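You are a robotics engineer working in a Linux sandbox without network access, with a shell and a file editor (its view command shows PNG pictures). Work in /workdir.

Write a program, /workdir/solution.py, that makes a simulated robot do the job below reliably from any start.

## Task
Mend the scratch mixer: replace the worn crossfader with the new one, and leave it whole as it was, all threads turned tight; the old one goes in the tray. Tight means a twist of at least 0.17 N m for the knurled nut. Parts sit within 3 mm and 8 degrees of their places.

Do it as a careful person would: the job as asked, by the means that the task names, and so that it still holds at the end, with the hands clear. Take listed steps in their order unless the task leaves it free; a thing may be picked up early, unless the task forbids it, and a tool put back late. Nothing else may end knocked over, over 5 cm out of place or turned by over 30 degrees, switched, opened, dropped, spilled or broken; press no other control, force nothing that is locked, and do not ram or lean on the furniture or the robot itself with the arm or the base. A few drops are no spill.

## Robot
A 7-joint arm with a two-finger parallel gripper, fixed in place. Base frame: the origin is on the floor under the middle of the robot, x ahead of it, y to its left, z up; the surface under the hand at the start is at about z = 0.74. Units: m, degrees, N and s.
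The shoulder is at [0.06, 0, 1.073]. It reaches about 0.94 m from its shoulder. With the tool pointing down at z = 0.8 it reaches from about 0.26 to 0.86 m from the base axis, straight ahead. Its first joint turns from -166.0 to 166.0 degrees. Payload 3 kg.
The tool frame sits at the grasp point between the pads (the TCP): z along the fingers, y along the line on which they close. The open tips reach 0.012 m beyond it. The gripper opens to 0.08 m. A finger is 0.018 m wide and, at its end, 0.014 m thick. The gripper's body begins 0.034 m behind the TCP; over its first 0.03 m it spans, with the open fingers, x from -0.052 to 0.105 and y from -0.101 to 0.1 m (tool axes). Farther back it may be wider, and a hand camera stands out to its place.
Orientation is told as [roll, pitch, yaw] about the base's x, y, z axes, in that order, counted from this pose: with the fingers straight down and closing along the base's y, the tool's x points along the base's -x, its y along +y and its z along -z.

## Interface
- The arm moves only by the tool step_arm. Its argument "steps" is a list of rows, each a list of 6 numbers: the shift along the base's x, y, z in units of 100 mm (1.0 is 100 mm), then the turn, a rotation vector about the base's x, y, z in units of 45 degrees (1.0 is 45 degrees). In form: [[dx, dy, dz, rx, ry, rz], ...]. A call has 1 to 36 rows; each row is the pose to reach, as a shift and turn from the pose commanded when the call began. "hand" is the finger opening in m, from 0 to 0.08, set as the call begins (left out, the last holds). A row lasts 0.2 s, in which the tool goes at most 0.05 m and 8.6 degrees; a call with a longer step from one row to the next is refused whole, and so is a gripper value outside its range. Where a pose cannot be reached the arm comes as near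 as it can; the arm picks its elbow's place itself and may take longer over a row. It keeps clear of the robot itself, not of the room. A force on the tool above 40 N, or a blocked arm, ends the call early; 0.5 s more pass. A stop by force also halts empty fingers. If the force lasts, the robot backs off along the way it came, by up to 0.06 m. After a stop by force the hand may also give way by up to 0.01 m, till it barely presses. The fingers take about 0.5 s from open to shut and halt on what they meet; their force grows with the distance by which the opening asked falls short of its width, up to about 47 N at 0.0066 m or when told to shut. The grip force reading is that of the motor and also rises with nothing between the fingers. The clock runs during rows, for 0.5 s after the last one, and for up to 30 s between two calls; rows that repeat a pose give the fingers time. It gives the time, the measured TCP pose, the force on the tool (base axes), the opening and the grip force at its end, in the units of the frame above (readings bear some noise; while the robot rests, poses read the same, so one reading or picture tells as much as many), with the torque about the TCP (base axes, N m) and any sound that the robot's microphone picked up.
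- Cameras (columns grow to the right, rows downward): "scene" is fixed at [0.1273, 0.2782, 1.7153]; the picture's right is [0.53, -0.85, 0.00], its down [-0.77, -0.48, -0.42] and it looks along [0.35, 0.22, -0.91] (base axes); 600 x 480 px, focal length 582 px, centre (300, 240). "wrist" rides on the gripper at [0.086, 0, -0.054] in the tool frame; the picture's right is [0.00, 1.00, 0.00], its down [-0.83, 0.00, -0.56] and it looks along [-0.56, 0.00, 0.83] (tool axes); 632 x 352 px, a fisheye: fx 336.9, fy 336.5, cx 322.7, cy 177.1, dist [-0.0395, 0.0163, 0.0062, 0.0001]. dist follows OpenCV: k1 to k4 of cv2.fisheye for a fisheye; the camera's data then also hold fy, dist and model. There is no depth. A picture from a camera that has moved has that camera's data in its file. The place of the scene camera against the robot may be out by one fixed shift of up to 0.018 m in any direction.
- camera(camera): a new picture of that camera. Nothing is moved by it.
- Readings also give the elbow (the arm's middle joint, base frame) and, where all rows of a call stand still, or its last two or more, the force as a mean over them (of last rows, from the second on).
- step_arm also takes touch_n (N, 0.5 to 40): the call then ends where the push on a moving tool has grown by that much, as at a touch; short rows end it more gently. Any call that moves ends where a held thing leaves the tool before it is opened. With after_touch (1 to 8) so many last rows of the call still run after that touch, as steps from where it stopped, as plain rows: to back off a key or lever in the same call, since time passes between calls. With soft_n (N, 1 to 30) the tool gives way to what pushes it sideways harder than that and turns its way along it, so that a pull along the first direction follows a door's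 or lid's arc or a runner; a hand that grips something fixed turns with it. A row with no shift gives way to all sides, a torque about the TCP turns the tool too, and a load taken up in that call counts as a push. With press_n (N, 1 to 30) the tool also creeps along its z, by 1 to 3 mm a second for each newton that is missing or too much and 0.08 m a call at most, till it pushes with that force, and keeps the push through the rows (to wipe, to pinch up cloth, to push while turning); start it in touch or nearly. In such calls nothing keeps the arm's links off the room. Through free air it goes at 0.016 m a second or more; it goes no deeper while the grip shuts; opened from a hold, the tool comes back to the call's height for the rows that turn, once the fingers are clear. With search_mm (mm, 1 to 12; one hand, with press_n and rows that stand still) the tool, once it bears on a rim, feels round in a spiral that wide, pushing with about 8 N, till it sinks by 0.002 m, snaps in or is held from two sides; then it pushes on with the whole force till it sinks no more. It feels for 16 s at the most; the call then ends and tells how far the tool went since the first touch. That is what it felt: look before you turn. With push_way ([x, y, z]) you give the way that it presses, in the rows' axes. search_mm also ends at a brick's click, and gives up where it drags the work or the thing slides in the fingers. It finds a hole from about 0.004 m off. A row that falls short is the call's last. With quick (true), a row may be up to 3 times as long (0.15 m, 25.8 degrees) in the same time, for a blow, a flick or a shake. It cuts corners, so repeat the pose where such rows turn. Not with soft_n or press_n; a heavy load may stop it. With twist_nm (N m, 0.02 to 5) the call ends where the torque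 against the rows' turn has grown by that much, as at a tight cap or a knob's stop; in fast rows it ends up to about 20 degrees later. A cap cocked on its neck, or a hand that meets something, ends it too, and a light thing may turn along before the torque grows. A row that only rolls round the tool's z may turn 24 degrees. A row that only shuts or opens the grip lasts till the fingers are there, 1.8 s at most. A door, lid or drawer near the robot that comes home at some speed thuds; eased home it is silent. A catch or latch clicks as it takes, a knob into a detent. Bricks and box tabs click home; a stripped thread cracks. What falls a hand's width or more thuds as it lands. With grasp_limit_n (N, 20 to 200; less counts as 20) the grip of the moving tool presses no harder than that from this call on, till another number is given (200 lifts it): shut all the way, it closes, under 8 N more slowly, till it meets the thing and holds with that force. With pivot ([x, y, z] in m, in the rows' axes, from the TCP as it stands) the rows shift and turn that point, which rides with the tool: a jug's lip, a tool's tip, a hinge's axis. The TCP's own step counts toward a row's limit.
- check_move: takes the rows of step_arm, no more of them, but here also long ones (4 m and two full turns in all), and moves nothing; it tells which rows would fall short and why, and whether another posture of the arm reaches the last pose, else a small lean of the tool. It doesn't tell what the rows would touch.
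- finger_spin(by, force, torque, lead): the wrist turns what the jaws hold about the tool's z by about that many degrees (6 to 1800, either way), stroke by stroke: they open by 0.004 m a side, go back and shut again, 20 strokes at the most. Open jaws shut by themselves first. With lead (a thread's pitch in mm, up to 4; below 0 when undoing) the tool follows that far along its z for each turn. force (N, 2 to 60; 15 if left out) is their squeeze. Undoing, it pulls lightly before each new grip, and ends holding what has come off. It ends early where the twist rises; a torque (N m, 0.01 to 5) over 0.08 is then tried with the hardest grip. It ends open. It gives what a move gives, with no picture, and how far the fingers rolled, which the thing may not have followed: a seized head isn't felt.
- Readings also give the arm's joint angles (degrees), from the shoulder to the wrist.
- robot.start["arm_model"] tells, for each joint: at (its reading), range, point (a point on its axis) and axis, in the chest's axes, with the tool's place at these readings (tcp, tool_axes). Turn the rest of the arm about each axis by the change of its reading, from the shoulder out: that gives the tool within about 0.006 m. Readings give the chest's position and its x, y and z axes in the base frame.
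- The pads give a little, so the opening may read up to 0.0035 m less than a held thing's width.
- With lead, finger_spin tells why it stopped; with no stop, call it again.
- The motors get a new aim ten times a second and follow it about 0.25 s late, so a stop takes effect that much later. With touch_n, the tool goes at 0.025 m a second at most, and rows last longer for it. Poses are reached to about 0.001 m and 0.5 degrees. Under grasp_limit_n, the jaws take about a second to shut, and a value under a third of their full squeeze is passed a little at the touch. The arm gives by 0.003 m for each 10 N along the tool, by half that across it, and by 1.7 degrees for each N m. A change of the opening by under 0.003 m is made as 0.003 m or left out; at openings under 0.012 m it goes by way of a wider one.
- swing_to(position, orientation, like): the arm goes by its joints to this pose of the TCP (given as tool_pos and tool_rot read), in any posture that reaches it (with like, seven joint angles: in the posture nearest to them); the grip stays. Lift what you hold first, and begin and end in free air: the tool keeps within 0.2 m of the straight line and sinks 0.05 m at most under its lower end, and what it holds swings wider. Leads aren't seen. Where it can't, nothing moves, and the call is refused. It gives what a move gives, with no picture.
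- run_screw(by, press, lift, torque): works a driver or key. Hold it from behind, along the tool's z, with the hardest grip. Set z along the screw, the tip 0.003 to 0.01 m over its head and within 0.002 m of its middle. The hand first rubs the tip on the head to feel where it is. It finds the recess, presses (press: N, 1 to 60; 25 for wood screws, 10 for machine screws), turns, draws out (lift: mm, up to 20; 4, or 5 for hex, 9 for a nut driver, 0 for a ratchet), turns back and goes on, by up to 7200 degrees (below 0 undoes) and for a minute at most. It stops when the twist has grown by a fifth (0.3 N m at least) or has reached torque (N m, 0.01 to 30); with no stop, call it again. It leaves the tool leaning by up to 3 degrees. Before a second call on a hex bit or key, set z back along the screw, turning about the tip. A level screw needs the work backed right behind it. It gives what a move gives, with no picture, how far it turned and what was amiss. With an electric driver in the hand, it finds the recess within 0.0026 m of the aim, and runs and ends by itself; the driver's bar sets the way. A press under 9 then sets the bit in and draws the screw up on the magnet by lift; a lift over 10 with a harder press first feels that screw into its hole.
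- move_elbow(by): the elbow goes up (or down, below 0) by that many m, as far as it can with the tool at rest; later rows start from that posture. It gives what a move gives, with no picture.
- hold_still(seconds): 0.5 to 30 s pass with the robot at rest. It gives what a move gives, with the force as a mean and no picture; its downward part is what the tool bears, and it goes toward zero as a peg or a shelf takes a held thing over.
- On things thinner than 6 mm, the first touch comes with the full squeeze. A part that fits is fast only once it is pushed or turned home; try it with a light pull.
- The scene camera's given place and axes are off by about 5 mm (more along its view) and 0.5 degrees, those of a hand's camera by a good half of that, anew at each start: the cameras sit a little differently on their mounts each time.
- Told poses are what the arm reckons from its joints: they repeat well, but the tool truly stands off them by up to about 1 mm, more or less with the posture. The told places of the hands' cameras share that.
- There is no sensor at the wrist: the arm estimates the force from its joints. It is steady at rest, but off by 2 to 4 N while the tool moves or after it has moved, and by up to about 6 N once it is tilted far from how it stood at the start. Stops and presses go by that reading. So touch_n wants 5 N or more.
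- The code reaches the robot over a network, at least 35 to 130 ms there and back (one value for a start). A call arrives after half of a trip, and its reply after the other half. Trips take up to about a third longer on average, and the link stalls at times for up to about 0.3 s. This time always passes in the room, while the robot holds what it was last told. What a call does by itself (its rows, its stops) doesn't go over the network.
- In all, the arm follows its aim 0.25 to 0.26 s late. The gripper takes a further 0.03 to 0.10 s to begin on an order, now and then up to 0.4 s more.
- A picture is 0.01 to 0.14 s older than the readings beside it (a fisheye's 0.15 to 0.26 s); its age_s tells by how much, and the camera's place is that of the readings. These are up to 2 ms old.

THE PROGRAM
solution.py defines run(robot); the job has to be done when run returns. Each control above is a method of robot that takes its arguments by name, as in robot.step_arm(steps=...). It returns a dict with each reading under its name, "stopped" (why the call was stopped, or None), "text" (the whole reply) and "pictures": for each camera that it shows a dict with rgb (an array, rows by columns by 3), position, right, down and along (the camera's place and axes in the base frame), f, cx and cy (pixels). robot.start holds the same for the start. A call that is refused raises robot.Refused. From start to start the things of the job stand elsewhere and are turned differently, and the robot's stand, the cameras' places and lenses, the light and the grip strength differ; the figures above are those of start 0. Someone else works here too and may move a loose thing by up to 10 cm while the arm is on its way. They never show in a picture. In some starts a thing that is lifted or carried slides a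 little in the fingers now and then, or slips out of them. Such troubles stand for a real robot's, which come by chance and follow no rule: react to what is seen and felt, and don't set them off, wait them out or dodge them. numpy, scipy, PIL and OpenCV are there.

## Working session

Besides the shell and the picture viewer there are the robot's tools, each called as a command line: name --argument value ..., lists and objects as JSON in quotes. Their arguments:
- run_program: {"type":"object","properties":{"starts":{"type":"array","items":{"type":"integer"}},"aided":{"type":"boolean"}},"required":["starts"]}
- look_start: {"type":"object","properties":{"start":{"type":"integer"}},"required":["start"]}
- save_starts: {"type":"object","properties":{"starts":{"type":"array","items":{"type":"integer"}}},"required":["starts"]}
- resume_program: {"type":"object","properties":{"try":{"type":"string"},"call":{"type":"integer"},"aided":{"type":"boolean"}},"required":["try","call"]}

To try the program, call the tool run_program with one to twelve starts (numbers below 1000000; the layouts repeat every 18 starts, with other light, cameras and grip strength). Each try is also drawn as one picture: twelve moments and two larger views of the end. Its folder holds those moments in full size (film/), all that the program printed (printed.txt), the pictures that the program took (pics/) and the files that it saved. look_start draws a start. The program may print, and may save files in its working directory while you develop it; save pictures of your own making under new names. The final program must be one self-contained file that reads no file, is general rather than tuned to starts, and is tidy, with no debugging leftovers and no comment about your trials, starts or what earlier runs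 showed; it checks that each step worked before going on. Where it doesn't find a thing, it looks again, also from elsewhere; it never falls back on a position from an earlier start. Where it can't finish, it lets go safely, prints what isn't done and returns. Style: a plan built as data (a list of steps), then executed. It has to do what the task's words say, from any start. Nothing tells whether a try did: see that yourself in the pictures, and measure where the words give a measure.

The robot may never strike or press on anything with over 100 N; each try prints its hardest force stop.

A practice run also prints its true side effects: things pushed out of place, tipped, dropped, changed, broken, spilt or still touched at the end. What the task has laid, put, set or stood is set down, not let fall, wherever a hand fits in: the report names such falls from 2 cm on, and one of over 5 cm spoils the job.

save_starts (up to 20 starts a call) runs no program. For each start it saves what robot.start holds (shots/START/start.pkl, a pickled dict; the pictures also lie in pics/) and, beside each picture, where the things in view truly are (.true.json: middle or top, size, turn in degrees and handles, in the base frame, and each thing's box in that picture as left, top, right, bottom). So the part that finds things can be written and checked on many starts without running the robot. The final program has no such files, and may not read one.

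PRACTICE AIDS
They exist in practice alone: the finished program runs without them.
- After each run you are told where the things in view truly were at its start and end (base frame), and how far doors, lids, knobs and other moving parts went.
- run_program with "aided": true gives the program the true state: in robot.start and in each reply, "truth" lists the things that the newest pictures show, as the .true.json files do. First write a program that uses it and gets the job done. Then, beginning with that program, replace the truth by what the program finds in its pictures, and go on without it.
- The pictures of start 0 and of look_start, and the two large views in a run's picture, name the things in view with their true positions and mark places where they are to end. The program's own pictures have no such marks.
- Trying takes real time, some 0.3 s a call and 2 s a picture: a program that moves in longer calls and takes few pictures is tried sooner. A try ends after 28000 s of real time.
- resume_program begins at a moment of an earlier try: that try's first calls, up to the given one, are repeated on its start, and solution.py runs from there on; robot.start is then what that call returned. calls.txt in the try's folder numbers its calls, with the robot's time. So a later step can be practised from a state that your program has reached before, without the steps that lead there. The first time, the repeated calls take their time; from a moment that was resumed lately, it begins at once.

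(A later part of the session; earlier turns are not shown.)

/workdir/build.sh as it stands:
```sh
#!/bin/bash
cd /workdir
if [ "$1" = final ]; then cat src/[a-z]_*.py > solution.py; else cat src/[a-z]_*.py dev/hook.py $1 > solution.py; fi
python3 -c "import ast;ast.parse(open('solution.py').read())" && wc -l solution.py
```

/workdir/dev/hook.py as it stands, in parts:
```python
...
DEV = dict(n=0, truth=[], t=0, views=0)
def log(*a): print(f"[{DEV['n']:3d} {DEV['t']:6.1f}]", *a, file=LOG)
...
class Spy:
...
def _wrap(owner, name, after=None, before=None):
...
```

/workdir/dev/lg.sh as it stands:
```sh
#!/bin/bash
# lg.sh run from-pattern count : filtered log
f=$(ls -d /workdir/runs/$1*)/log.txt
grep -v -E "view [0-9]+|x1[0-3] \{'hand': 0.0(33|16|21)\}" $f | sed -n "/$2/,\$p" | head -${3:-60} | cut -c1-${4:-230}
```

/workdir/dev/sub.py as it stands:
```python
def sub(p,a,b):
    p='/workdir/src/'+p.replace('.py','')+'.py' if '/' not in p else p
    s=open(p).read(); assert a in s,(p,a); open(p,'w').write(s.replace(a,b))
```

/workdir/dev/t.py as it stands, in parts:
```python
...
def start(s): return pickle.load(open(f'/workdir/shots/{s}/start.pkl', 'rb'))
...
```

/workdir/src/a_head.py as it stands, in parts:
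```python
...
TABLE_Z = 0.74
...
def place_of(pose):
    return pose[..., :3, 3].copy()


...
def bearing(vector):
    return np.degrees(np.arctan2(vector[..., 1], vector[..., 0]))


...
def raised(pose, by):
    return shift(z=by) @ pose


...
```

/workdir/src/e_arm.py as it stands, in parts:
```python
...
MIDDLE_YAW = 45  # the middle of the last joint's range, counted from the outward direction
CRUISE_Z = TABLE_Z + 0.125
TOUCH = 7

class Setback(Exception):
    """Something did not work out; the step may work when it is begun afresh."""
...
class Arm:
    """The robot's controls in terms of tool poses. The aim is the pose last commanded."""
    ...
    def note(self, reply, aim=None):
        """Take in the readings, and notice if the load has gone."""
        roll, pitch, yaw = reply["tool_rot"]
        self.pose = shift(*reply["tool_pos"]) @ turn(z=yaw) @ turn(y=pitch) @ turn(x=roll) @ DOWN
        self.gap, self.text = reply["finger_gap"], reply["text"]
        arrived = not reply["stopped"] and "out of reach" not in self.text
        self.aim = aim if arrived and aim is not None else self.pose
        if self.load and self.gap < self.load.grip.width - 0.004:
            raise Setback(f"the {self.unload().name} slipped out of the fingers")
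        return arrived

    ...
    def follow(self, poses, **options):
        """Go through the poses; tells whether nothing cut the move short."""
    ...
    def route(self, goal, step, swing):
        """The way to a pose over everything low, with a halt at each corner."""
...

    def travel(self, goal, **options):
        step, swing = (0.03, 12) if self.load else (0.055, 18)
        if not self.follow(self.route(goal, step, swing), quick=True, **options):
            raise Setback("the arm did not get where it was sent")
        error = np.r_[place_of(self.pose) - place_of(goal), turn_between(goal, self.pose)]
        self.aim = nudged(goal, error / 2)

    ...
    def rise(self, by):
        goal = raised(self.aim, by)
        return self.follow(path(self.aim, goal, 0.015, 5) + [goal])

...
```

```bash
cd /workdir; grep " J " runs/025*/log.txt | sed -E 's/^\[ *([0-9]+) +[0-9.]+\].*(\[[-0-9., ]+\]) (\[[-0-9., ]+\]) F.* J ([-0-9 ]+).*/\1 \2 \3 \4/' | awk 'NR%5==0' | head -60; dev/lg.sh 024_start18 "\[104" 32 200
```

```text
10 [369.9, 418.7, 870.8] [0.1, -0.3, 78.8] 21 16 31 133 -15 33 -14 
20 [525.8, 289.9, 1090.4] [-0.1, 0.1, 168.8] 31 0 0 116 0 64 -136 
32 [368.6, 419.9, 863.9] [0.2, 0.0, -11.0] 65 15 -11 133 6 31 60 
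38 [374.1, 210.4, 808.8] [-0.3, 0.1, 59.8] 50 8 -14 159 8 12 -31 
45 [359.9, 369.5, 868.8] [-0.4, 0.3, 78.9] 63 9 -11 142 2 29 -29 
51 [359.3, 370.1, 829.7] [-0.1, 0.2, -143.7] 37 15 12 142 -8 23 -159 
56 [358.5, 369.7, 831.0] [0.2, -0.1, -34.8] 81 16 -27 141 18 24 72 
61 [359.4, 369.9, 832.8] [-0.2, 0.1, -143.7] 35 14 14 142 -8 23 -159 
66 [358.9, 369.8, 833.6] [0.1, 0.1, -34.4] 77 15 -24 141 15 24 74 
71 [358.6, 369.8, 834.4] [0.1, -0.1, 90.9] 53 14 -2 142 1 23 -41 
78 [593.2, 170.9, 756.6] [-0.1, 0.0, 75.1] 30 35 -11 122 16 23 -68 
88 [656.0, 230.3, 800.9] [0.0, 0.2, 13.4] 40 40 -20 105 21 38 -6 
96 [393.4, 110.9, 791.0] [0.0, 0.0, 14.7] 46 11 -20 161 28 8 -16 
105 [395.7, 106.7, 812.1] [-0.2, 51.9, -75.8] 40 20 -40 149 72 68 12 
114 [593.4, 169.8, 865.1] [0.0, 0.0, 61.0] 46 22 -28 124 18 36 -55 
122 [592.4, 165.0, 820.5] [-0.1, -38.1, 80.1] 14 26 -3 126 75 37 -133 
129 [377.5, 469.6, 829.5] [0.3, 0.3, -28.7] 89 30 -32 122 28 34 64 
134 [377.3, 469.5, 830.7] [0.1, 0.2, -138.4] 40 26 14 123 -12 31 -156 
139 [377.6, 469.0, 832.6] [0.1, 0.3, -29.2] 88 29 -31 122 27 34 66 
144 [377.5, 469.7, 834.1] [0.0, 0.3, -138.1] 41 25 13 123 -11 31 -158 
149 [377.3, 469.6, 834.4] [0.2, -0.1, 96.0] 65 25 -9 123 7 31 -45 
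156 [393.5, 130.5, 781.1] [-0.1, 0.2, 60.3] 42 13 -14 160 27 7 -58 
163 [367.8, 418.8, 845.2] [0.2, 0.0, 79.3] 66 18 -12 133 8 29 -31 
169 [613.3, 270.9, 810.0] [0.1, -0.2, 119.7] 36 34 -10 111 10 34 -100 
176 [367.3, 420.3, 865.4] [-0.2, 0.4, 79.4] 65 15 -11 133 4 32 -29 
182 [367.3, 418.7, 846.4] [0.2, -0.1, 79.4] 65 17 -11 133 7 29 -31 
191 [466.9, 598.2, 768.4] [-5.5, -2.3, 120.1] 57 52 -2 86 2 35 -65 
202 [592.5, 170.5, 804.0] [0.3, -0.1, -9.9] 47 32 -28 123 29 30 7 
209 [367.1, 418.8, 827.2] [0.0, 0.2, 79.4] 66 20 -11 133 8 27 -31 
214 [367.7, 419.0, 828.3] [0.2, 0.1, 79.3] 65 20 -10 133 8 27 -31 
224 [613.1, 271.2, 753.2] [-0.2, 0.2, 120.2] 32 41 -5 110 7 28 -99 
231 [368.5, 419.5, 808.4] [-0.1, 0.0, 79.2] 61 23 -7 132 6 24 -30 
238 [391.6, 130.5, 863.7] [0.0, -0.1, 63.2] 42 -6 -22 164 -6 22 -37 
247 [392.2, 129.7, 810.6] [0.5, 0.2, 64.7] 44 6 -20 162 11 12 -51 
253 [376.1, 469.8, 833.0] [0.6, -0.2, -28.3] 83 27 -26 123 21 32 69 
258 [376.4, 468.5, 831.6] [0.8, 0.0, -138.1] 32 27 22 123 -20 33 -152 
263 [376.6, 469.2, 830.3] [0.4, 0.1, -29.0] 80 27 -23 123 20 32 70 
268 [376.5, 468.3, 829.4] [0.7, 0.2, -138.0] 32 27 23 123 -21 32 -151 
273 [376.7, 468.0, 858.8] [0.5, 0.0, 96.6] 54 21 1 123 0 34 -40 
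279 [377.3, 468.5, 829.2] [0.2, 0.2, -138.4] 31 27 23 123 -20 32 -151 
284 [378.3, 468.4, 829.3] [0.0, -0.1, -29.1] 79 27 -22 123 19 32 71 
289 [377.4, 468.3, 858.9] [0.0, 0.0, 82.4] 57 21 -1 124 0 34 -27 
299 [593.4, 169.4, 756.4] [0.0, 0.1, 53.7] 28 35 -9 122 13 23 -45 
306 [358.5, 368.3, 833.7] [-0.3, 0.0, 79.4] 54 14 -3 142 1 23 -29 
311 [358.7, 368.8, 833.2] [-0.1, 0.2, -34.7] 73 15 -20 141 13 24 75 
316 [358.3, 369.2, 831.3] [0.1, -0.1, -143.5] 27 15 21 141 -14 24 -155 
321 [358.5, 368.8, 829.8] [-0.2, -0.1, -34.4] 74 16 -21 141 14 24 75 
326 [359.3, 369.0, 829.1] [0.1, 0.1, 91.1] 52 14 -1 142 0 23 -40 
332 [357.7, 368.0, 829.3] [0.0, 0.1, 78.9] 52 14 -1 142 0 23 -28 
337 [356.9, 369.1, 828.6] [-0.2, 0.0, -143.9] 27 16 21 142 -14 23 -154 
342 [357.3, 368.1, 828.9] [-0.1, 0.0, 74.5] 54 14 -2 142 1 22 -24 
352 [374.6, 209.7, 789.1] [-0.1, -0.1, 60.8] 41 12 -5 158 8 8 -32 
359 [366.6, 417.8, 846.6] [0.0, -0.3, -11.2] 61 17 -7 134 3 28 62 
364 [365.4, 417.8, 862.4] [-0.5, 0.5, -10.7] 60 15 -6 133 3 31 61 
[104  183.4] chose cost 0.34 (best 0.34) (436.2 107.3 757.0 yaw 104.4 tilt 127.9) wind -134
[105  187.7]    x14 {'hand': 0.08} [436.3, 107.2, 811.9] [-0.1, 52.1, -75.5] F [0.7, -1.0, 1.1] gap 80.1 
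[106  187.7] shows new fader True 0.75 [] (431.8 116.8 751.0 yaw 14.9 tilt 90.1) TRUE d=[-0.6, -1.9, -0.0] yaw 15.0 tilt 90
[107  188.8]    x2 {'hand': 0.08} [434.8, 105.9, 792.0] [-0.1, 52.0, -75.5] F [1.4, -1.1, -1.3] gap 80.1 
[108  191.8]    x12 {'touch_n': 7} [434.6, 106.4, 756.6] [-0.1, 52.1, -75.0] F [1.4, -0.6, 0.0] gap 80.1 
[109  192.7]    x1 {'hand': 0} [434.7, 106.4, 756.7] [-0.1, 52.0, -75.0] F [1.3, -1.0, -0.4] gap 73.5 
[110  192.7] in hand new fader True [0.8, 0.82, 0.8] off [ 0.1  0.  -0.3] [0. 0. 0.] TRUE d=[0.5, -0.9, -0.0] yaw 15.0 tilt 90
[111  194.4]    x5  [434.5, 106.4, 812.0] [-0.1, 52.0, -75.0] F [1.0, -2.3, -0.6] gap 73.5 
[112  194.4] chose cost 0.05 (best 0.05) (376.2 145.0 765.8 yaw -70.0 tilt 142.0) wind 44
[113  194.4] chose cost 0.01 (best 0.01) (374.2 150.4 865.0 yaw -113.1 tilt 180.0) wind 0
[114  199.3]    x21  [373.6, 150.6, 864.7] [-0.1, -0.1, 66.7] F [-0.7, -2.0, 0.4] gap 73.5 
[115  199.3] in hand new fader True [0.8, 0.87, 0.89] off [ 0.1  0.  -0.3] [0. 0. 0.] TRUE d=[0.2, 0.3, 0.6] yaw 157.0 tilt 38
[115  199.3] sightings right nut [('0.71', '(374.3 150.5 740.0 yaw 7.7 tilt 0.0)')]
[115  199.3] shows right nut True 0.71 ['0.71', '0.62'] (374.3 150.5 740.0 yaw -94.0 tilt 0.1) TRUE d=[0.3, -0.5, -0.5] yaw -122.0 tilt 0
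[116  199.3] chose cost 0.05 (best 0.05) (376.3 145.1 765.8 yaw -70.0 tilt 142.0) wind 44
[117  203.5]    x13  [376.5, 144.9, 820.4] [-0.2, -37.8, 110.1] F [0.8, -2.4, -0.5] gap 73.5 
[118  203.5] in hand new fader True [0.87, 0.88, 0.84] off [-1.8 -0.   1.3] [-0.3  0.4  0.1] TRUE d=[-0.3, 1.7, 0.5] yaw -160.0 tilt 0
[119  204.6]    x2  [377.0, 142.9, 790.7] [-0.4, -38.4, 110.2] F [0.6, -0.5, 0.4] gap 73.5 
[120  207.3]    x12 {'touch_n': 7} [377.3, 142.5, 766.4] [-0.3, -38.4, 110.2] F [0.2, -0.5, 0.8] gap 73.5 stopped in row 11: TOUCH
[121  208.2]    x1 {'hand': 0.08} [377.3, 142.5, 766.3] [-0.3, -38.4, 110.2] F [0.2, -0.4, 0.6] gap 80.1 
[122  209.8]    x5  [377.0, 142.2, 821.3] [-0.3, -38.4, 110.2] F [-0.5, -2.3, 0.1] gap 80.1 
[123  209.8] shows new fader True 0.75 [] (374.7 149.4 755.0 yaw -160.9 tilt 0.0) TRUE d=[-0.3, 0.4, 0.1] yaw -160.0 tilt 0
[123  209.8] ===== undo the left nut
[124  213.4]    x9 {'hand': 0.08} [381.3, 469.5, 869.1] [0.0, -0.1, 78.4] F [-0.8, -1.6, -1.1] gap 80.1 
[125  213.4] mixer 0.83 (368.8 421.1 740.0 yaw -101.0 tilt 0.0) TRUE d=[0.4, -0.4, 0.5] yaw -101.0 tilt 0
[125  213.4] standoff left nut 0.7 [0.8, 0.8, 0.3] TRUE d=[0.5, 0.2, 0.5] yaw -101.0 tilt 0
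[126  214.8]    x2 {'hand': 0.045} [381.1, 469.6, 869.1] [0.0, -0.1, 78.4] F [-0.8, -1.6, -1.0] gap 45.1 out of reach, approached as far as the arm can: row 1 (row 1: joint 1 at its end (1 is at the s
[126  214.8] !!!!! SETBACK the arm did not get where it was sent
[127  215.8]    x1 {'hand': 0.0611} [381.1, 469.6, 869.1] [0.0, -0.1, 78.4] F [-0.9, -1.6, -1.0] gap 60.9 
[128  216.8]    x2  [380.7, 469.8, 874.2] [0.0, -0.1, 78.4] F [-1.8, -1.8, 0.3] gap 60.9 
[129  218.0]    x2 {'hand': 0.08} [380.1, 469.9, 871.1] [0.0, -0.1, 78.4] F [-1.9, -0.6, -0.2] gap 80.1 out of reach, approached as far as the arm can: row 1 (row 1: joint 1 at its end (1 is at the sh
[129  218.0] !!!!! SETBACK the arm did not get where it was sent
```

```bash
cd /workdir; cp -r src old/src_025; python3 - <<'E'
exec(open('dev/sub.py').read())
sub('e_arm','''        self.gap, self.text = reply["finger_gap"], reply["text"]
''','''        self.gap, self.text = reply["finger_gap"], reply["text"]
        self.reading = reply
''')
sub('e_arm','''    def travel(self, goal, **options):
        step, swing = (0.03, 12) if self.load else (0.055, 18)
        if not self.follow(self.route(goal, step, swing), quick=True, **options):
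            raise Setback("the arm did not get where it was sent")
''','''    def twisted(self):
        """Passing the upright, the upper arm can wind itself round till a joint is at its end."""
        return abs(self.reading["joint angles"][2]) > TWISTED

    def untwist(self):
        self.rise(max(SWING_Z - self.aim[2, 3], 0.005))
        if self.pose[2, 3] > SWING_Z - 0.05:
            self.note(self.robot.swing_to(
                position=self.reading["tool_pos"], orientation=self.reading["tool_rot"],
                like=[bearing(place_of(self.pose)), 20, 0, 125, 0, 35, -MIDDLE_YAW]))

    def travel(self, goal, **options):
        step, swing = (0.03, 12) if self.load else (0.055, 18)
        arrived = self.follow(self.route(goal, step, swing), quick=True, **options)
        if self.twisted():
            self.untwist()
            arrived = self.follow(self.route(goal, step, swing), quick=True)
        if not arrived:
            raise Setback("the arm did not get where it was sent")
''')
sub('e_arm','''CRUISE_Z = TABLE_Z + 0.125
''','''TWISTED = 75  # the third joint's angle from which the arm's posture is set anew
CRUISE_Z, SWING_Z = TABLE_Z + 0.125, TABLE_Z + 0.3
''')
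E
cat > dev/twist.py <<'E'

def run(robot):
    robot.start.setdefault("arm_model", {"point": [[0.06,0,0]]*2})
    arm = Arm(Spy(robot))
    print(robot.start["joint angles"])
    arm.travel(raised(arm.aim, 0.002))
    print(arm.reading["joint angles"], arm.text)
E
./build.sh dev/twist.py
```

```text
1644 solution.py
```

resume_program --try "024_start18" --call 125

```text
start 18: the program ran to its end; ended at 223 s after 4 calls; force stops 0; side effects: none; picture: runs/026_start18/film.png
truly, at the start (base frame, m): scratch mixer middle [0.443, 0.406, 0.781], turned -101.0 degrees; fader cover middle [0.369, 0.42, 0.804], turned -101.0 degrees; fader cap middle [0.369, 0.42, 0.824], turned -101.0 degrees; new crossfader middle [0.658, 0.228, 0.751], turned 13.0 degrees; knurled nut middle [0.378, 0.47, 0.82], turned -101.0 degrees; knurled nut middle [0.359, 0.37, 0.82], turned -101.0 degrees; worn crossfader middle [0.369, 0.42, 0.805], turned -101.0 degrees; scrap tray top [0.471, 0.618, 0.744], turned -100.0 degrees; scratch mixer channel two gain knob middle [0.512, 0.328, 0.803], turned to 0.0 degrees (shut -140.0, open 140.0); scratch mixer channel two fader middle [0.465, 0.361, 0.801], slid to 0.036 (shut 0.0, open 0.045); scratch mixer channel one fader middle [0.48, 0.44, 0.801], slid to 0.036 (shut 0.0, open 0.045); spare part holder middle [0.485, 0.21, 0.747], turned -90.0 degrees; scratch mixer channel one gain knob middle [0.536, 0.454, 0.803], turned to 0.0 degrees (shut -140.0, open 140.0); speaker driver middle [0.435, -0.01, 0.748], turned -90.0 degrees; grille cap middle [0.53, -0.01, 0.75], turned -90.0 degrees
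truly, at the end (base frame, m): scratch mixer middle [0.443, 0.407, 0.781], turned -101.0 degrees; fader cover middle [0.369, 0.421, 0.804], turned -101.0 degrees; fader cap middle [0.374, 0.211, 0.749], turned -30.0 degrees; new crossfader middle [0.375, 0.149, 0.765], turned -160.0 degrees; knurled nut middle [0.378, 0.471, 0.82], turned -101.0 degrees; knurled nut middle [0.374, 0.151, 0.748], turned -122.0 degrees; worn crossfader middle [0.369, 0.421, 0.805], turned -101.0 degrees; scrap tray top [0.471, 0.618, 0.744], turned -100.0 degrees; scratch mixer channel one fader middle [0.48, 0.44, 0.801], slid to 0.036 (shut 0.0, open 0.045); scratch mixer channel two fader middle [0.465, 0.362, 0.801], slid to 0.036 (shut 0.0, open 0.045); scratch mixer channel one gain knob middle [0.536, 0.454, 0.803], turned to 0.0 degrees (shut -140.0, open 140.0); scratch mixer channel two gain knob middle [0.512, 0.328, 0.803], turned to 0.0 degrees (shut -140.0, open 140.0); tray middle [0.471, 0.618, 0.752], turned -100.0 degrees; spare part holder middle [0.485, 0.21, 0.747], turned -90.0 degrees
truly, parts that move: scratch mixer channel two gain knob turns from -140 (shut) to 140 (open) degrees: 0 at the start, 0 to 0 on the way, 0 at the end; scratch mixer channel two fader slides from 0 (shut) to 45 (open) mm: 36 at the start, 36 to 36 on the way, 36 at the end; scratch mixer channel one fader slides from 0 (shut) to 45 (open) mm: 36 at the start, 36 to 36 on the way, 36 at the end; scratch mixer channel one gain knob turns from -140 (shut) to 140 (open) degrees: 0 at the start, 0 to 0 on the way, 0 at the end
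[163.6, -86.2, -91.4, 117.0, -87.3, 86.9, 22.1]
[55.1, 20.4, 0.5, 123.6, -0.1, 35.9, -22.8] time_s: 223.1
tool_pos: [0.3806, 0.4692, 0.8712]
tool_rot: [0.1, -0.1, 78.4]
contact_force: [-2.0, -1.3, 1.8]
moment: [-0.07, -0.33, 0.06]
finger_gap: 0.0801
grip_force: 0.1
joint angles: [55.1, 20.4, 0.5, 123.6, -0.1, 35.9, -22.8]
elbow: [0.1671, 0.1536, 1.34]
joints allow a turn about the tool's z of: [180.0, -220.0]
chest position: [-0.0, -0.0002, 1.0731]
chest axes: [[1.0, 0.0, 0.0], [0.0, 1.0, 0.0], [0.0, 0.0, 1.0]]
```

```bash
cd /workdir; python3 - <<'E'
exec(open('dev/sub.py').read())
sub('e_arm','''        """Passing the upright, the upper arm can wind itself round till a joint is at its end."""
        return abs(self.reading["joint angles"][2]) > TWISTED
''','''        """Near the upright the upper arm can wind itself round, till a joint is at its end."""
        first, _, third, *_ = self.reading["joint angles"]
        return max(abs(first - bearing(place_of(self.pose))), abs(third)) > TWISTED
''')
sub('e_arm','''TWISTED = 75  # the third joint's angle from which the arm's posture is set anew''','''TWISTED = 70  # how far the upper arm may wind before the arm's posture is set anew''')
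E
cat >> dev/hook.py <<'E'
_wrap(Arm, 'untwist', None, lambda a: (log('UNTWIST', a.reading['joint angles']), print('untwist', DEV['n'], a.reading['joint angles'])))
E
./build.sh
```

```text
1639 solution.py
```

run_program --starts '[14,24,25,26,27,28,29,30,31,32,33,34]' --aided true

```text
start 14: the program ran to its end; ended at 694 s after 397 calls; force stops 0; side effects: none; picture: runs/027_start14/film.png
truly, at the start (base frame, m): scratch mixer middle [0.631, 0.406, 0.781], turned -82.0 degrees; fader cover middle [0.556, 0.396, 0.804], turned -82.0 degrees; fader cap middle [0.556, 0.396, 0.824], turned -82.0 degrees; new crossfader middle [0.635, 0.124, 0.751], turned 91.0 degrees; knurled nut middle [0.549, 0.446, 0.82], turned -82.0 degrees; knurled nut middle [0.563, 0.345, 0.82], turned -82.0 degrees; worn crossfader middle [0.556, 0.396, 0.805], turned -82.0 degrees; scrap tray top [0.548, 0.631, 0.744], turned -94.0 degrees
truly, at the end (base frame, m): scratch mixer middle [0.628, 0.403, 0.781], turned -82.0 degrees; fader cover middle [0.553, 0.392, 0.804], turned -82.0 degrees; fader cap middle [0.553, 0.393, 0.823], turned -82.0 degrees; new crossfader middle [0.553, 0.393, 0.805], turned -82.0 degrees; knurled nut middle [0.546, 0.443, 0.82], turned -160.0 degrees; knurled nut middle [0.56, 0.342, 0.82], turned -168.0 degrees; worn crossfader middle [0.549, 0.614, 0.764], turned -135.0 degrees; scrap tray top [0.548, 0.632, 0.744], turned -94.0 degrees; spare part holder middle [0.585, 0.21, 0.747], turned -90.0 degrees
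truly, parts that move: scratch mixer channel two fader slides from 0 (shut) to 45 (open) mm: 36 at the start, 36 to 36 on the way, 36 at the end; scratch mixer channel one fader slides from 0 (shut) to 45 (open) mm: 36 at the start, 36 to 36 on the way, 36 at the end; scratch mixer channel two gain knob turns from -140 (shut) to 140 (open) degrees: 0 at the start, 0 to 0 on the way, 0 at the end; scratch mixer channel one gain knob turns from -140 (shut) to 140 (open) degrees: 0 at the start, 0 to 0 on the way, 0 at the end
stand the new fader up: the fingers missed the new fader
Done: the new fader is in, the mixer is whole and the worn fader is in the tray.
t=694 calls=397 cpu=35

start 24: the program ran to its end; ended at 656 s after 365 calls; force stops 0; side effects: none; picture: runs/027_start24/film.png
truly, at the start (base frame, m): scratch mixer middle [0.514, 0.431, 0.781], turned -87.0 degrees; fader cover middle [0.438, 0.427, 0.804], turned -87.0 degrees; fader cap middle [0.438, 0.427, 0.824], turned -87.0 degrees; new crossfader middle [0.623, 0.198, 0.751], turned 41.0 degrees; knurled nut middle [0.435, 0.478, 0.82], turned -87.0 degrees; knurled nut middle [0.44, 0.376, 0.82], turned -87.0 degrees; worn crossfader middle [0.438, 0.427, 0.805], turned -87.0 degrees; scrap tray top [0.535, 0.631, 0.744], turned -82.0 degrees; scratch mixer channel two fader middle [0.545, 0.393, 0.801], slid to 0.036 (shut 0.0, open 0.045); scratch mixer channel one fader middle [0.541, 0.473, 0.801], slid to 0.036 (shut 0.0, open 0.045); scratch mixer channel two gain knob middle [0.599, 0.371, 0.803], turned to 0.0 degrees (shut -140.0, open 140.0); scratch mixer channel one gain knob middle [0.592, 0.499, 0.803], turned to 0.0 degrees (shut -140.0, open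 140.0); spare part holder middle [0.535, 0.26, 0.747], turned -90.0 degrees
truly, at the end (base frame, m): scratch mixer middle [0.513, 0.43, 0.781], turned -87.0 degrees; fader cover middle [0.437, 0.426, 0.804], turned -87.0 degrees; fader cap middle [0.437, 0.426, 0.824], turned -87.0 degrees; new crossfader middle [0.437, 0.426, 0.805], turned -87.0 degrees; knurled nut middle [0.434, 0.477, 0.82], turned 65.0 degrees; knurled nut middle [0.439, 0.375, 0.82], turned -137.0 degrees; worn crossfader middle [0.537, 0.621, 0.764], turned -135.0 degrees; scrap tray top [0.535, 0.631, 0.744], turned -82.0 degrees; scratch mixer channel two fader middle [0.544, 0.391, 0.801], slid to 0.036 (shut 0.0, open 0.045); spare part holder middle [0.535, 0.26, 0.747], turned -90.0 degrees; scratch mixer channel one fader middle [0.54, 0.471, 0.801], slid to 0.036 (shut 0.0, open 0.045); scratch mixer channel two gain knob middle [0.598, 0.37, 0.803], turned to -0.0 degrees (shut -140.0, open 140.0)
truly, parts that move: scratch mixer channel two fader slides from 0 (shut) to 45 (open) mm: 36 at the start, 36 to 36 on the way, 36 at the end; scratch mixer channel one fader slides from 0 (shut) to 45 (open) mm: 36 at the start, 36 to 36 on the way, 36 at the end; scratch mixer channel two gain knob turns from -140 (shut) to 140 (open) degrees: 0 at the start, 0 to 0 on the way, -0 at the end; scratch mixer channel one gain knob turns from -140 (shut) to 140 (open) degrees: 0 at the start, 0 to 0 on the way, -0 at the end
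Done: the new fader is in, the mixer is whole and the worn fader is in the tray.
t=656 calls=365 cpu=33

start 25: the program ran to its end; ended at 646 s after 366 calls; force stops 0; side effects: none; picture: runs/027_start25/film.png
truly, at the start (base frame, m): scratch mixer middle [0.657, 0.383, 0.781], turned -85.0 degrees; fader cover middle [0.581, 0.376, 0.804], turned -85.0 degrees; fader cap middle [0.581, 0.376, 0.824], turned -85.0 degrees; new crossfader middle [0.674, 0.088, 0.751], turned -74.0 degrees; knurled nut middle [0.576, 0.427, 0.82], turned -85.0 degrees; knurled nut middle [0.586, 0.325, 0.82], turned -85.0 degrees; worn crossfader middle [0.581, 0.376, 0.805], turned -85.0 degrees; scrap tray top [0.628, 0.59, 0.744], turned -83.0 degrees
truly, at the end (base frame, m): scratch mixer middle [0.652, 0.385, 0.781], turned -86.0 degrees; fader cover middle [0.576, 0.38, 0.804], turned -86.0 degrees; fader cap middle [0.576, 0.38, 0.824], turned -87.0 degrees; new crossfader middle [0.577, 0.38, 0.805], turned -86.0 degrees; knurled nut middle [0.573, 0.431, 0.82], turned -141.0 degrees; knurled nut middle [0.58, 0.329, 0.82], turned -138.0 degrees; worn crossfader middle [0.625, 0.587, 0.759], turned -45.0 degrees; scrap tray top [0.629, 0.591, 0.744], turned -83.0 degrees; spare part holder middle [0.585, 0.21, 0.747], turned -90.0 degrees
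truly, parts that move: scratch mixer channel one fader slides from 0 (shut) to 45 (open) mm: 36 at the start, 36 to 36 on the way, 36 at the end; scratch mixer channel two fader slides from 0 (shut) to 45 (open) mm: 36 at the start, 36 to 36 on the way, 36 at the end; scratch mixer channel one gain knob turns from -140 (shut) to 140 (open) degrees: 0 at the start, 0 to 0 on the way, -0 at the end; scratch mixer channel two gain knob turns from -140 (shut) to 140 (open) degrees: 0 at the start, 0 to 0 on the way, -0 at the end
Done: the new fader is in, the mixer is whole and the worn fader is in the tray.
t=646 calls=366 cpu=32

start 26: the program ran to its end; ended at 666 s after 369 calls; force stops 0; side effects: none; picture: runs/027_start26/film.png
truly, at the start (base frame, m): scratch mixer middle [0.672, 0.458, 0.781], turned -95.0 degrees; fader cover middle [0.596, 0.464, 0.804], turned -95.0 degrees; fader cap middle [0.596, 0.464, 0.824], turned -95.0 degrees; new crossfader middle [0.578, 0.275, 0.751], turned 170.0 degrees; knurled nut middle [0.6, 0.515, 0.82], turned -95.0 degrees; knurled nut middle [0.592, 0.413, 0.82], turned -95.0 degrees; worn crossfader middle [0.596, 0.464, 0.805], turned -95.0 degrees; scrap tray top [0.555, 0.661, 0.744], turned -90.0 degrees; speaker driver middle [0.635, 0.04, 0.748], turned -90.0 degrees; felt ring middle [0.635, -0.04, 0.749], turned -90.0 degrees; grille cap middle [0.73, 0.04, 0.75], turned -90.0 degrees; spare part holder middle [0.685, 0.26, 0.747], turned -90.0 degrees; ear cup middle [0.755, -0.091, 0.753], turned -90.0 degrees
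truly, at the end (base frame, m): scratch mixer middle [0.67, 0.455, 0.781], turned -93.0 degrees; fader cover middle [0.594, 0.459, 0.804], turned -93.0 degrees; fader cap middle [0.595, 0.459, 0.823], turned -93.0 degrees; new crossfader middle [0.594, 0.46, 0.805], turned -93.0 degrees; knurled nut middle [0.597, 0.51, 0.82], turned -169.0 degrees; knurled nut middle [0.591, 0.408, 0.82], turned 100.0 degrees; worn crossfader middle [0.553, 0.638, 0.759], turned -45.0 degrees; scrap tray top [0.556, 0.662, 0.744], turned -90.0 degrees
truly, parts that move: scratch mixer channel one fader slides from 0 (shut) to 45 (open) mm: 36 at the start, 36 to 36 on the way, 36 at the end; scratch mixer channel two fader slides from 0 (shut) to 45 (open) mm: 36 at the start, 36 to 36 on the way, 36 at the end; scratch mixer channel one gain knob turns from -140 (shut) to 140 (open) degrees: 0 at the start, 0 to 0 on the way, 0 at the end; scratch mixer channel two gain knob turns from -140 (shut) to 140 (open) degrees: 0 at the start, 0 to 0 on the way, 0 at the end
Done: the new fader is in, the mixer is whole and the worn fader is in the tray.
t=666 calls=369 cpu=32

start 27: the program ran to its end; ended at 647 s after 366 calls; force stops 0; side effects: none; picture: runs/027_start27/film.png
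truly, at the start (base frame, m): scratch mixer middle [0.623, 0.301, 0.781], turned -110.0 degrees; fader cover middle [0.551, 0.327, 0.804], turned -110.0 degrees; fader cap middle [0.551, 0.327, 0.824], turned -110.0 degrees; new crossfader middle [0.737, 0.008, 0.751], turned -70.0 degrees; knurled nut middle [0.569, 0.375, 0.82], turned -110.0 degrees; knurled nut middle [0.534, 0.279, 0.82], turned -110.0 degrees; worn crossfader middle [0.551, 0.327, 0.805], turned -110.0 degrees; scrap tray top [0.663, 0.53, 0.744], turned -97.0 degrees; scratch mixer channel two fader middle [0.637, 0.253, 0.801], slid to 0.036 (shut 0.0, open 0.045); spare part holder middle [0.635, 0.11, 0.747], turned -90.0 degrees; scratch mixer channel two gain knob middle [0.678, 0.213, 0.803], turned to 0.0 degrees (shut -140.0, open 140.0); scratch mixer channel one fader middle [0.664, 0.329, 0.801], slid to 0.036 (shut 0.0, open 0.045); speaker driver middle [0.585, -0.11, 0.748], turned -90.0 degrees
truly, at the end (base frame, m): scratch mixer middle [0.619, 0.302, 0.781], turned -110.0 degrees; fader cover middle [0.548, 0.328, 0.804], turned -111.0 degrees; fader cap middle [0.548, 0.328, 0.823], turned -111.0 degrees; new crossfader middle [0.547, 0.328, 0.805], turned -110.0 degrees; knurled nut middle [0.565, 0.376, 0.82], turned 171.0 degrees; knurled nut middle [0.53, 0.28, 0.82], turned -167.0 degrees; worn crossfader middle [0.659, 0.512, 0.764], turned -135.0 degrees; scrap tray top [0.663, 0.53, 0.744], turned -97.0 degrees; scratch mixer channel two fader middle [0.633, 0.254, 0.801], slid to 0.036 (shut 0.0, open 0.045); scratch mixer channel two gain knob middle [0.674, 0.213, 0.803], turned to -0.0 degrees (shut -140.0, open 140.0)
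truly, parts that move: scratch mixer channel two fader slides from 0 (shut) to 45 (open) mm: 36 at the start, 36 to 36 on the way, 36 at the end; scratch mixer channel two gain knob turns from -140 (shut) to 140 (open) degrees: 0 at the start, 0 to 0 on the way, -0 at the end; scratch mixer channel one fader slides from 0 (shut) to 45 (open) mm: 36 at the start, 36 to 36 on the way, 36 at the end; scratch mixer channel one gain knob turns from -140 (shut) to 140 (open) degrees: 0 at the start, 0 to 0 on the way, -0 at the end
Done: the new fader is in, the mixer is whole and the worn fader is in the tray.
t=647 calls=366 cpu=33

start 28: the program ran to its end; ended at 670 s after 367 calls; force stops 0; side effects: none; picture: runs/027_start28/film.png
truly, at the start (base frame, m): scratch mixer middle [0.73, -0.12, 0.781], turned -134.0 degrees; fader cover middle [0.674, -0.068, 0.804], turned -134.0 degrees; fader cap middle [0.674, -0.068, 0.824], turned -134.0 degrees; new crossfader middle [0.636, -0.324, 0.751], turned 162.0 degrees; knurled nut middle [0.71, -0.031, 0.82], turned -134.0 degrees; knurled nut middle [0.639, -0.105, 0.82], turned -134.0 degrees; worn crossfader middle [0.674, -0.068, 0.805], turned -134.0 degrees; scrap tray top [0.82, 0.049, 0.744], turned -128.0 degrees
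truly, at the end (base frame, m): scratch mixer middle [0.729, -0.118, 0.781], turned -135.0 degrees; fader cover middle [0.675, -0.064, 0.804], turned -136.0 degrees; fader cap middle [0.675, -0.065, 0.824], turned -135.0 degrees; new crossfader middle [0.674, -0.064, 0.805], turned -135.0 degrees; knurled nut middle [0.711, -0.028, 0.82], turned 149.0 degrees; knurled nut middle [0.639, -0.1, 0.82], turned -154.0 degrees; worn crossfader middle [0.821, 0.049, 0.764], turned -89.0 degrees; scrap tray top [0.82, 0.049, 0.744], turned -128.0 degrees; spare part holder middle [0.562, -0.194, 0.747], turned -135.0 degrees; speaker driver middle [0.371, -0.315, 0.748], turned -135.0 degrees
truly, parts that move: scratch mixer channel one fader slides from 0 (shut) to 45 (open) mm: 36 at the start, 36 to 36 on the way, 36 at the end; scratch mixer channel two fader slides from 0 (shut) to 45 (open) mm: 36 at the start, 36 to 36 on the way, 36 at the end; scratch mixer channel one gain knob turns from -140 (shut) to 140 (open) degrees: 0 at the start, 0 to 0 on the way, -0 at the end; scratch mixer channel two gain knob turns from -140 (shut) to 140 (open) degrees: 0 at the start, 0 to 0 on the way, -0 at the end
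Done: the new fader is in, the mixer is whole and the worn fader is in the tray.
t=670 calls=367 cpu=31

start 29: the program ran to its end; ended at 667 s after 369 calls; force stops 0; side effects: none; picture: runs/027_start29/film.png
truly, at the start (base frame, m): scratch mixer middle [0.594, 0.395, 0.781], turned -97.0 degrees; fader cover middle [0.519, 0.405, 0.804], turned -97.0 degrees; fader cap middle [0.519, 0.405, 0.824], turned -97.0 degrees; new crossfader middle [0.724, 0.216, 0.751], turned 178.0 degrees; knurled nut middle [0.526, 0.456, 0.82], turned -97.0 degrees; knurled nut middle [0.512, 0.355, 0.82], turned -97.0 degrees; worn crossfader middle [0.519, 0.405, 0.805], turned -97.0 degrees; scrap tray top [0.618, 0.605, 0.744], turned -99.0 degrees; scratch mixer channel one fader middle [0.629, 0.431, 0.801], slid to 0.036 (shut 0.0, open 0.045); scratch mixer channel two fader middle [0.618, 0.352, 0.801], slid to 0.036 (shut 0.0, open 0.045)
truly, at the end (base frame, m): scratch mixer middle [0.593, 0.397, 0.781], turned -98.0 degrees; fader cover middle [0.519, 0.408, 0.804], turned -98.0 degrees; fader cap middle [0.518, 0.408, 0.823], turned -98.0 degrees; new crossfader middle [0.518, 0.408, 0.805], turned -98.0 degrees; knurled nut middle [0.525, 0.458, 0.82], turned -158.0 degrees; knurled nut middle [0.511, 0.358, 0.82], turned -150.0 degrees; worn crossfader middle [0.608, 0.596, 0.755], turned -45.0 degrees; scrap tray top [0.619, 0.606, 0.744], turned -99.0 degrees; scratch mixer channel two fader middle [0.616, 0.353, 0.801], slid to 0.036 (shut 0.0, open 0.045)
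truly, parts that move: scratch mixer channel one fader slides from 0 (shut) to 45 (open) mm: 36 at the start, 36 to 36 on the way, 36 at the end; scratch mixer channel two fader slides from 0 (shut) to 45 (open) mm: 36 at the start, 36 to 36 on the way, 36 at the end; scratch mixer channel one gain knob turns from -140 (shut) to 140 (open) degrees: 0 at the start, 0 to 0 on the way, -0 at the end; scratch mixer channel two gain knob turns from -140 (shut) to 140 (open) degrees: 0 at the start, 0 to 0 on the way, -0 at the end
Done: the new fader is in, the mixer is whole and the worn fader is in the tray.
t=667 calls=369 cpu=34

start 30: the program ran to its end; ended at 661 s after 376 calls; force stops 0; side effects: none; picture: runs/027_start30/film.png
truly, at the start (base frame, m): scratch mixer middle [0.474, 0.456, 0.781], turned -76.0 degrees; fader cover middle [0.4, 0.438, 0.804], turned -76.0 degrees; fader cap middle [0.4, 0.438, 0.824], turned -76.0 degrees; new crossfader middle [0.393, 0.242, 0.751], turned -145.0 degrees; knurled nut middle [0.388, 0.488, 0.82], turned -76.0 degrees; knurled nut middle [0.412, 0.388, 0.82], turned -76.0 degrees; worn crossfader middle [0.4, 0.438, 0.805], turned -76.0 degrees; scrap tray top [0.502, 0.661, 0.744], turned -88.0 degrees
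truly, at the end (base frame, m): scratch mixer middle [0.475, 0.453, 0.781], turned -76.0 degrees; fader cover middle [0.402, 0.434, 0.804], turned -76.0 degrees; fader cap middle [0.401, 0.435, 0.824], turned -76.0 degrees; new crossfader middle [0.401, 0.434, 0.805], turned -76.0 degrees; knurled nut middle [0.389, 0.484, 0.82], turned -139.0 degrees; knurled nut middle [0.414, 0.385, 0.82], turned -120.0 degrees; worn crossfader middle [0.502, 0.661, 0.764], turned -135.0 degrees; scrap tray top [0.503, 0.662, 0.744], turned -88.0 degrees; scratch mixer channel two fader middle [0.513, 0.421, 0.801], slid to 0.036 (shut 0.0, open 0.045); spare part holder middle [0.485, 0.26, 0.747], turned -90.0 degrees; scratch mixer channel one fader middle [0.494, 0.499, 0.801], slid to 0.036 (shut 0.0, open 0.045); scratch mixer channel two gain knob middle [0.57, 0.411, 0.803], turned to 0.0 degrees (shut -140.0, open 140.0); speaker driver middle [0.435, 0.04, 0.748], turned -90.0 degrees
truly, parts that move: scratch mixer channel two fader slides from 0 (shut) to 45 (open) mm: 36 at the start, 36 to 36 on the way, 36 at the end; scratch mixer channel one fader slides from 0 (shut) to 45 (open) mm: 36 at the start, 36 to 36 on the way, 36 at the end; scratch mixer channel two gain knob turns from -140 (shut) to 140 (open) degrees: 0 at the start, 0 to 0 on the way, 0 at the end; scratch mixer channel one gain knob turns from -140 (shut) to 140 (open) degrees: 0 at the start, 0 to 0 on the way, 0 at the end
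stand the new fader up: the fingers missed the new fader
Done: the new fader is in, the mixer is whole and the worn fader is in the tray.
t=660 calls=376 cpu=33

start 31: the program ran to its end; ended at 757 s after 435 calls; force stops 0; side effects: none; picture: runs/027_start31/film.png
truly, at the start (base frame, m): scratch mixer middle [0.676, 0.358, 0.781], turned -84.0 degrees; fader cover middle [0.6, 0.35, 0.804], turned -84.0 degrees; fader cap middle [0.6, 0.35, 0.824], turned -84.0 degrees; new crossfader middle [0.68, 0.113, 0.751], turned 26.0 degrees; knurled nut middle [0.595, 0.401, 0.82], turned -84.0 degrees; knurled nut middle [0.605, 0.3, 0.82], turned -84.0 degrees; worn crossfader middle [0.6, 0.35, 0.805], turned -84.0 degrees; scrap tray top [0.64, 0.564, 0.744], turned -86.0 degrees
truly, at the end (base frame, m): scratch mixer middle [0.673, 0.359, 0.781], turned -85.0 degrees; fader cover middle [0.598, 0.353, 0.804], turned -85.0 degrees; fader cap middle [0.598, 0.353, 0.824], turned -85.0 degrees; new crossfader middle [0.597, 0.353, 0.805], turned -85.0 degrees; knurled nut middle [0.593, 0.404, 0.82], turned -136.0 degrees; knurled nut middle [0.602, 0.302, 0.82], turned 120.0 degrees; worn crossfader middle [0.641, 0.553, 0.764], turned -135.0 degrees; scrap tray top [0.64, 0.564, 0.744], turned -86.0 degrees
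truly, parts that move: scratch mixer channel one fader slides from 0 (shut) to 45 (open) mm: 36 at the start, 36 to 36 on the way, 36 at the end; scratch mixer channel two fader slides from 0 (shut) to 45 (open) mm: 36 at the start, 36 to 36 on the way, 36 at the end; scratch mixer channel one gain knob turns from -140 (shut) to 140 (open) degrees: 0 at the start, 0 to 0 on the way, -0 at the end; scratch mixer channel two gain knob turns from -140 (shut) to 140 (open) degrees: 0 at the start, 0 to 0 on the way, -0 at the end
do the right nut up tight: the fingers missed the right nut
do the right nut up tight: the fingers met something on their way to the right nut
do the right nut up tight: the fingers met something on their way to the right nut
Done: the new fader is in, the mixer is whole and the worn fader is in the tray.
t=756 calls=435 cpu=37

start 32: the program ran to its end; ended at 670 s after 366 calls; force stops 1, the hardest at 40 N; side effects: none; picture: runs/027_start32/film.png
truly, at the start (base frame, m): scratch mixer middle [0.631, 0.406, 0.781], turned -82.0 degrees; fader cover middle [0.556, 0.396, 0.804], turned -82.0 degrees; fader cap middle [0.556, 0.396, 0.824], turned -82.0 degrees; new crossfader middle [0.635, 0.124, 0.751], turned 91.0 degrees; knurled nut middle [0.549, 0.446, 0.82], turned -82.0 degrees; knurled nut middle [0.563, 0.345, 0.82], turned -82.0 degrees; worn crossfader middle [0.556, 0.396, 0.805], turned -82.0 degrees; scrap tray top [0.548, 0.631, 0.744], turned -94.0 degrees; spare part holder middle [0.585, 0.21, 0.747], turned -90.0 degrees; scratch mixer channel two fader middle [0.666, 0.371, 0.801], slid to 0.036 (shut 0.0, open 0.045); speaker driver middle [0.535, -0.01, 0.748], turned -90.0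 degrees; scratch mixer channel two gain knob middle [0.721, 0.354, 0.803], turned to 0.0 degrees (shut -140.0, open 140.0); scratch mixer channel one fader middle [0.655, 0.45, 0.801], slid to 0.036 (shut 0.0, open 0.045); grille cap middle [0.63, -0.01, 0.75], turned -90.0 degrees; felt ring middle [0.535, -0.09, 0.749], turned -90.0 degrees; scratch mixer channel one gain knob middle [0.703, 0.481, 0.803], turned to 0.0 degrees (shut -140.0, open 140.0)
truly, at the end (base frame, m): scratch mixer middle [0.63, 0.404, 0.781], turned -82.0 degrees; fader cover middle [0.555, 0.393, 0.804], turned -82.0 degrees; fader cap middle [0.555, 0.394, 0.823], turned -82.0 degrees; new crossfader middle [0.555, 0.394, 0.805], turned -82.0 degrees; knurled nut middle [0.548, 0.444, 0.82], turned -130.0 degrees; knurled nut middle [0.562, 0.343, 0.82], turned -156.0 degrees; worn crossfader middle [0.542, 0.61, 0.759], turned -59.0 degrees; scrap tray top [0.549, 0.632, 0.744], turned -94.0 degrees; spare part holder middle [0.585, 0.21, 0.747], turned -90.0 degrees
truly, parts that move: scratch mixer channel two fader slides from 0 (shut) to 45 (open) mm: 36 at the start, 36 to 36 on the way, 36 at the end; scratch mixer channel two gain knob turns from -140 (shut) to 140 (open) degrees: 0 at the start, 0 to 0 on the way, 0 at the end; scratch mixer channel one fader slides from 0 (shut) to 45 (open) mm: 36 at the start, 36 to 36 on the way, 36 at the end; scratch mixer channel one gain knob turns from -140 (shut) to 140 (open) degrees: 0 at the start, 0 to 0 on the way, 0 at the end
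Done: the new fader is in, the mixer is whole and the worn fader is in the tray.
t=670 calls=366 cpu=35

start 33: the program ran to its end; ended at 777 s after 445 calls; force stops 0; side effects: none; picture: runs/027_start33/film.png
truly, at the start (base frame, m): scratch mixer middle [0.613, 0.358, 0.781], turned -102.0 degrees; fader cover middle [0.538, 0.374, 0.804], turned -102.0 degrees; fader cap middle [0.538, 0.374, 0.824], turned -102.0 degrees; new crossfader middle [0.619, 0.056, 0.751], turned -115.0 degrees; knurled nut middle [0.549, 0.424, 0.82], turned -102.0 degrees; knurled nut middle [0.527, 0.325, 0.82], turned -102.0 degrees; worn crossfader middle [0.538, 0.374, 0.805], turned -102.0 degrees; scrap tray top [0.671, 0.56, 0.744], turned -93.0 degrees
truly, at the end (base frame, m): scratch mixer middle [0.613, 0.357, 0.781], turned -102.0 degrees; fader cover middle [0.539, 0.372, 0.804], turned -102.0 degrees; fader cap middle [0.538, 0.373, 0.824], turned 78.0 degrees; new crossfader middle [0.538, 0.373, 0.805], turned -102.0 degrees; knurled nut middle [0.549, 0.423, 0.82], turned -168.0 degrees; knurled nut middle [0.528, 0.323, 0.82], turned 171.0 degrees; worn crossfader middle [0.658, 0.577, 0.755], turned 47.0 degrees; scrap tray top [0.671, 0.56, 0.744], turned -93.0 degrees; scratch mixer channel two fader middle [0.633, 0.312, 0.801], slid to 0.036 (shut 0.0, open 0.045)
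truly, parts that move: scratch mixer channel one fader slides from 0 (shut) to 45 (open) mm: 36 at the start, 36 to 36 on the way, 36 at the end; scratch mixer channel two fader slides from 0 (shut) to 45 (open) mm: 36 at the start, 36 to 36 on the way, 36 at the end; scratch mixer channel one gain knob turns from -140 (shut) to 140 (open) degrees: 0 at the start, 0 to 0 on the way, -0 at the end; scratch mixer channel two gain knob turns from -140 (shut) to 140 (open) degrees: 0 at the start, 0 to 0 on the way, -0 at the end
push the cap on: the cap slipped out of the fingers
untwist 391 [75.6, 41.2, -58.4, 142.2, 2.0, 18.5, 96.4]
push the cap on: it found no way there; nothing moved
untwist 395 [75.4, 41.2, -58.3, 142.1, 1.9, 18.4, 96.5]
push the cap on: it found no way there; nothing moved
untwist 399 [75.4, 40.9, -58.3, 142.3, 1.2, 18.4, 97.0]
untwist 404 [-88.9, -71.9, 116.9, 135.7, 61.2, 33.2, 58.2]
untwist 413 [-114.8, -21.0, 120.5, 139.9, 33.9, 33.7, -68.7]
push the cap on: the cap is no longer where it was
Done: the new fader is in, the mixer is whole and the worn fader is in the tray.
t=777 calls=443 cpu=36

start 34: the program ran to its end; ended at 706 s after 425 calls; force stops 0; side effects: none; picture: runs/027_start34/film.png
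truly, at the start (base frame, m): scratch mixer middle [0.531, 0.298, 0.781], turned -89.0 degrees; fader cover middle [0.455, 0.298, 0.804], turned -89.0 degrees; fader cap middle [0.455, 0.298, 0.824], turned -89.0 degrees; new crossfader middle [0.49, 0.023, 0.751], turned 180.0 degrees; knurled nut middle [0.455, 0.348, 0.82], turned -89.0 degrees; knurled nut middle [0.456, 0.247, 0.82], turned -89.0 degrees; worn crossfader middle [0.455, 0.298, 0.805], turned -89.0 degrees; scrap tray top [0.48, 0.522, 0.744], turned -90.0 degrees; tray middle [0.48, 0.522, 0.752], turned -90.0 degrees; scratch mixer channel one fader middle [0.56, 0.339, 0.801], slid to 0.036 (shut 0.0, open 0.045)
truly, at the end (base frame, m): scratch mixer middle [0.529, 0.298, 0.781], turned -89.0 degrees; fader cover middle [0.453, 0.297, 0.804], turned -89.0 degrees; fader cap middle [0.406, 0.04, 0.749], turned -15.0 degrees; new crossfader middle [0.453, 0.297, 0.805], turned -89.0 degrees; knurled nut middle [0.452, 0.347, 0.82], turned -166.0 degrees; knurled nut middle [0.469, 0.05, 0.753], turned 0.0 degrees; worn crossfader middle [0.485, 0.519, 0.764], turned -135.0 degrees; scrap tray top [0.48, 0.522, 0.744], turned -90.0 degrees; spare part holder middle [0.585, 0.11, 0.747], turned -90.0 degrees; scratch mixer channel two fader middle [0.559, 0.258, 0.801], slid to 0.036 (shut 0.0, open 0.045); grille cap middle [0.63, -0.11, 0.75], turned -90.0 degrees; scratch mixer channel two gain knob middle [0.612, 0.235, 0.803], turned to 0.0 degrees (shut -140.0, open 140.0); scratch mixer channel one fader middle [0.558, 0.338, 0.801], slid to 0.036 (shut 0.0, open 0.045); ear pad middle [0.725, -0.115, 0.749], turned -90.0 degrees; ear cup middle [0.655, -0.241, 0.753], turned -90.0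 degrees; scratch mixer channel one gain knob middle [0.61, 0.363, 0.803], turned to 0.0 degrees (shut -140.0, open 140.0)
truly, parts that move: scratch mixer channel one fader slides from 0 (shut) to 45 (open) mm: 36 at the start, 36 to 36 on the way, 36 at the end; scratch mixer channel two fader slides from 0 (shut) to 45 (open) mm: 36 at the start, 36 to 36 on the way, 36 at the end; scratch mixer channel one gain knob turns from -140 (shut) to 140 (open) degrees: 0 at the start, 0 to 0 on the way, 0 at the end; scratch mixer channel two gain knob turns from -140 (shut) to 140 (open) degrees: 0 at the start, 0 to 0 on the way, 0 at the end
stand the new fader up: the new fader slipped out of the fingers
do the right nut up tight: the right nut slipped out of the fingers
do the right nut up tight: the right nut slipped out of the fingers
untwist 364 [101.6, 55.5, -69.2, 156.7, 139.0, 36.4, -84.2]
do the right nut up tight: it found no way there; nothing moved
untwist 368 [103.7, 59.4, -69.4, 157.4, 138.4, 39.2, -80.2]
do the right nut up tight: it found no way there; nothing moved
untwist 372 [102.7, 57.6, -69.3, 157.0, 138.6, 37.9, -82.1]
do the right nut up tight: it found no way there; nothing moved
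untwist 376 [102.6, 57.4, -69.2, 156.9, 138.7, 37.7, -82.2]
do the right nut up tight: it found no way there; nothing moved
untwist 380 [103.2, 58.5, -69.2, 157.2, 138.6, 38.6, -81.2]
do the right nut up tight: it found no way there; nothing moved
untwist 384 [102.9, 58.2, -69.2, 157.1, 138.7, 38.4, -81.5]
do the right nut up tight: it found no way there; nothing moved
untwist 388 [119.4, -22.8, -124.9, 150.5, 37.4, 25.1, -132.4]
let go: it found no way there; nothing moved
untwist 393 [117.2, -24.0, -123.1, 150.8, 34.8, 24.2, -130.4]
let go: it found no way there; nothing moved
untwist 398 [115.0, -25.3, -121.5, 151.1, 31.6, 23.4, -128.3]
let go: it found no way there; nothing moved
untwist 403 [113.7, -26.1, -120.6, 151.3, 29.7, 23.0, -126.9]
untwist 408 [120.7, -31.1, -127.7, 151.0, 20.3, 15.2, -119.7]
Not done: do the right nut up tight; push the cap on; take the hand away
t=706 calls=416 cpu=40
```

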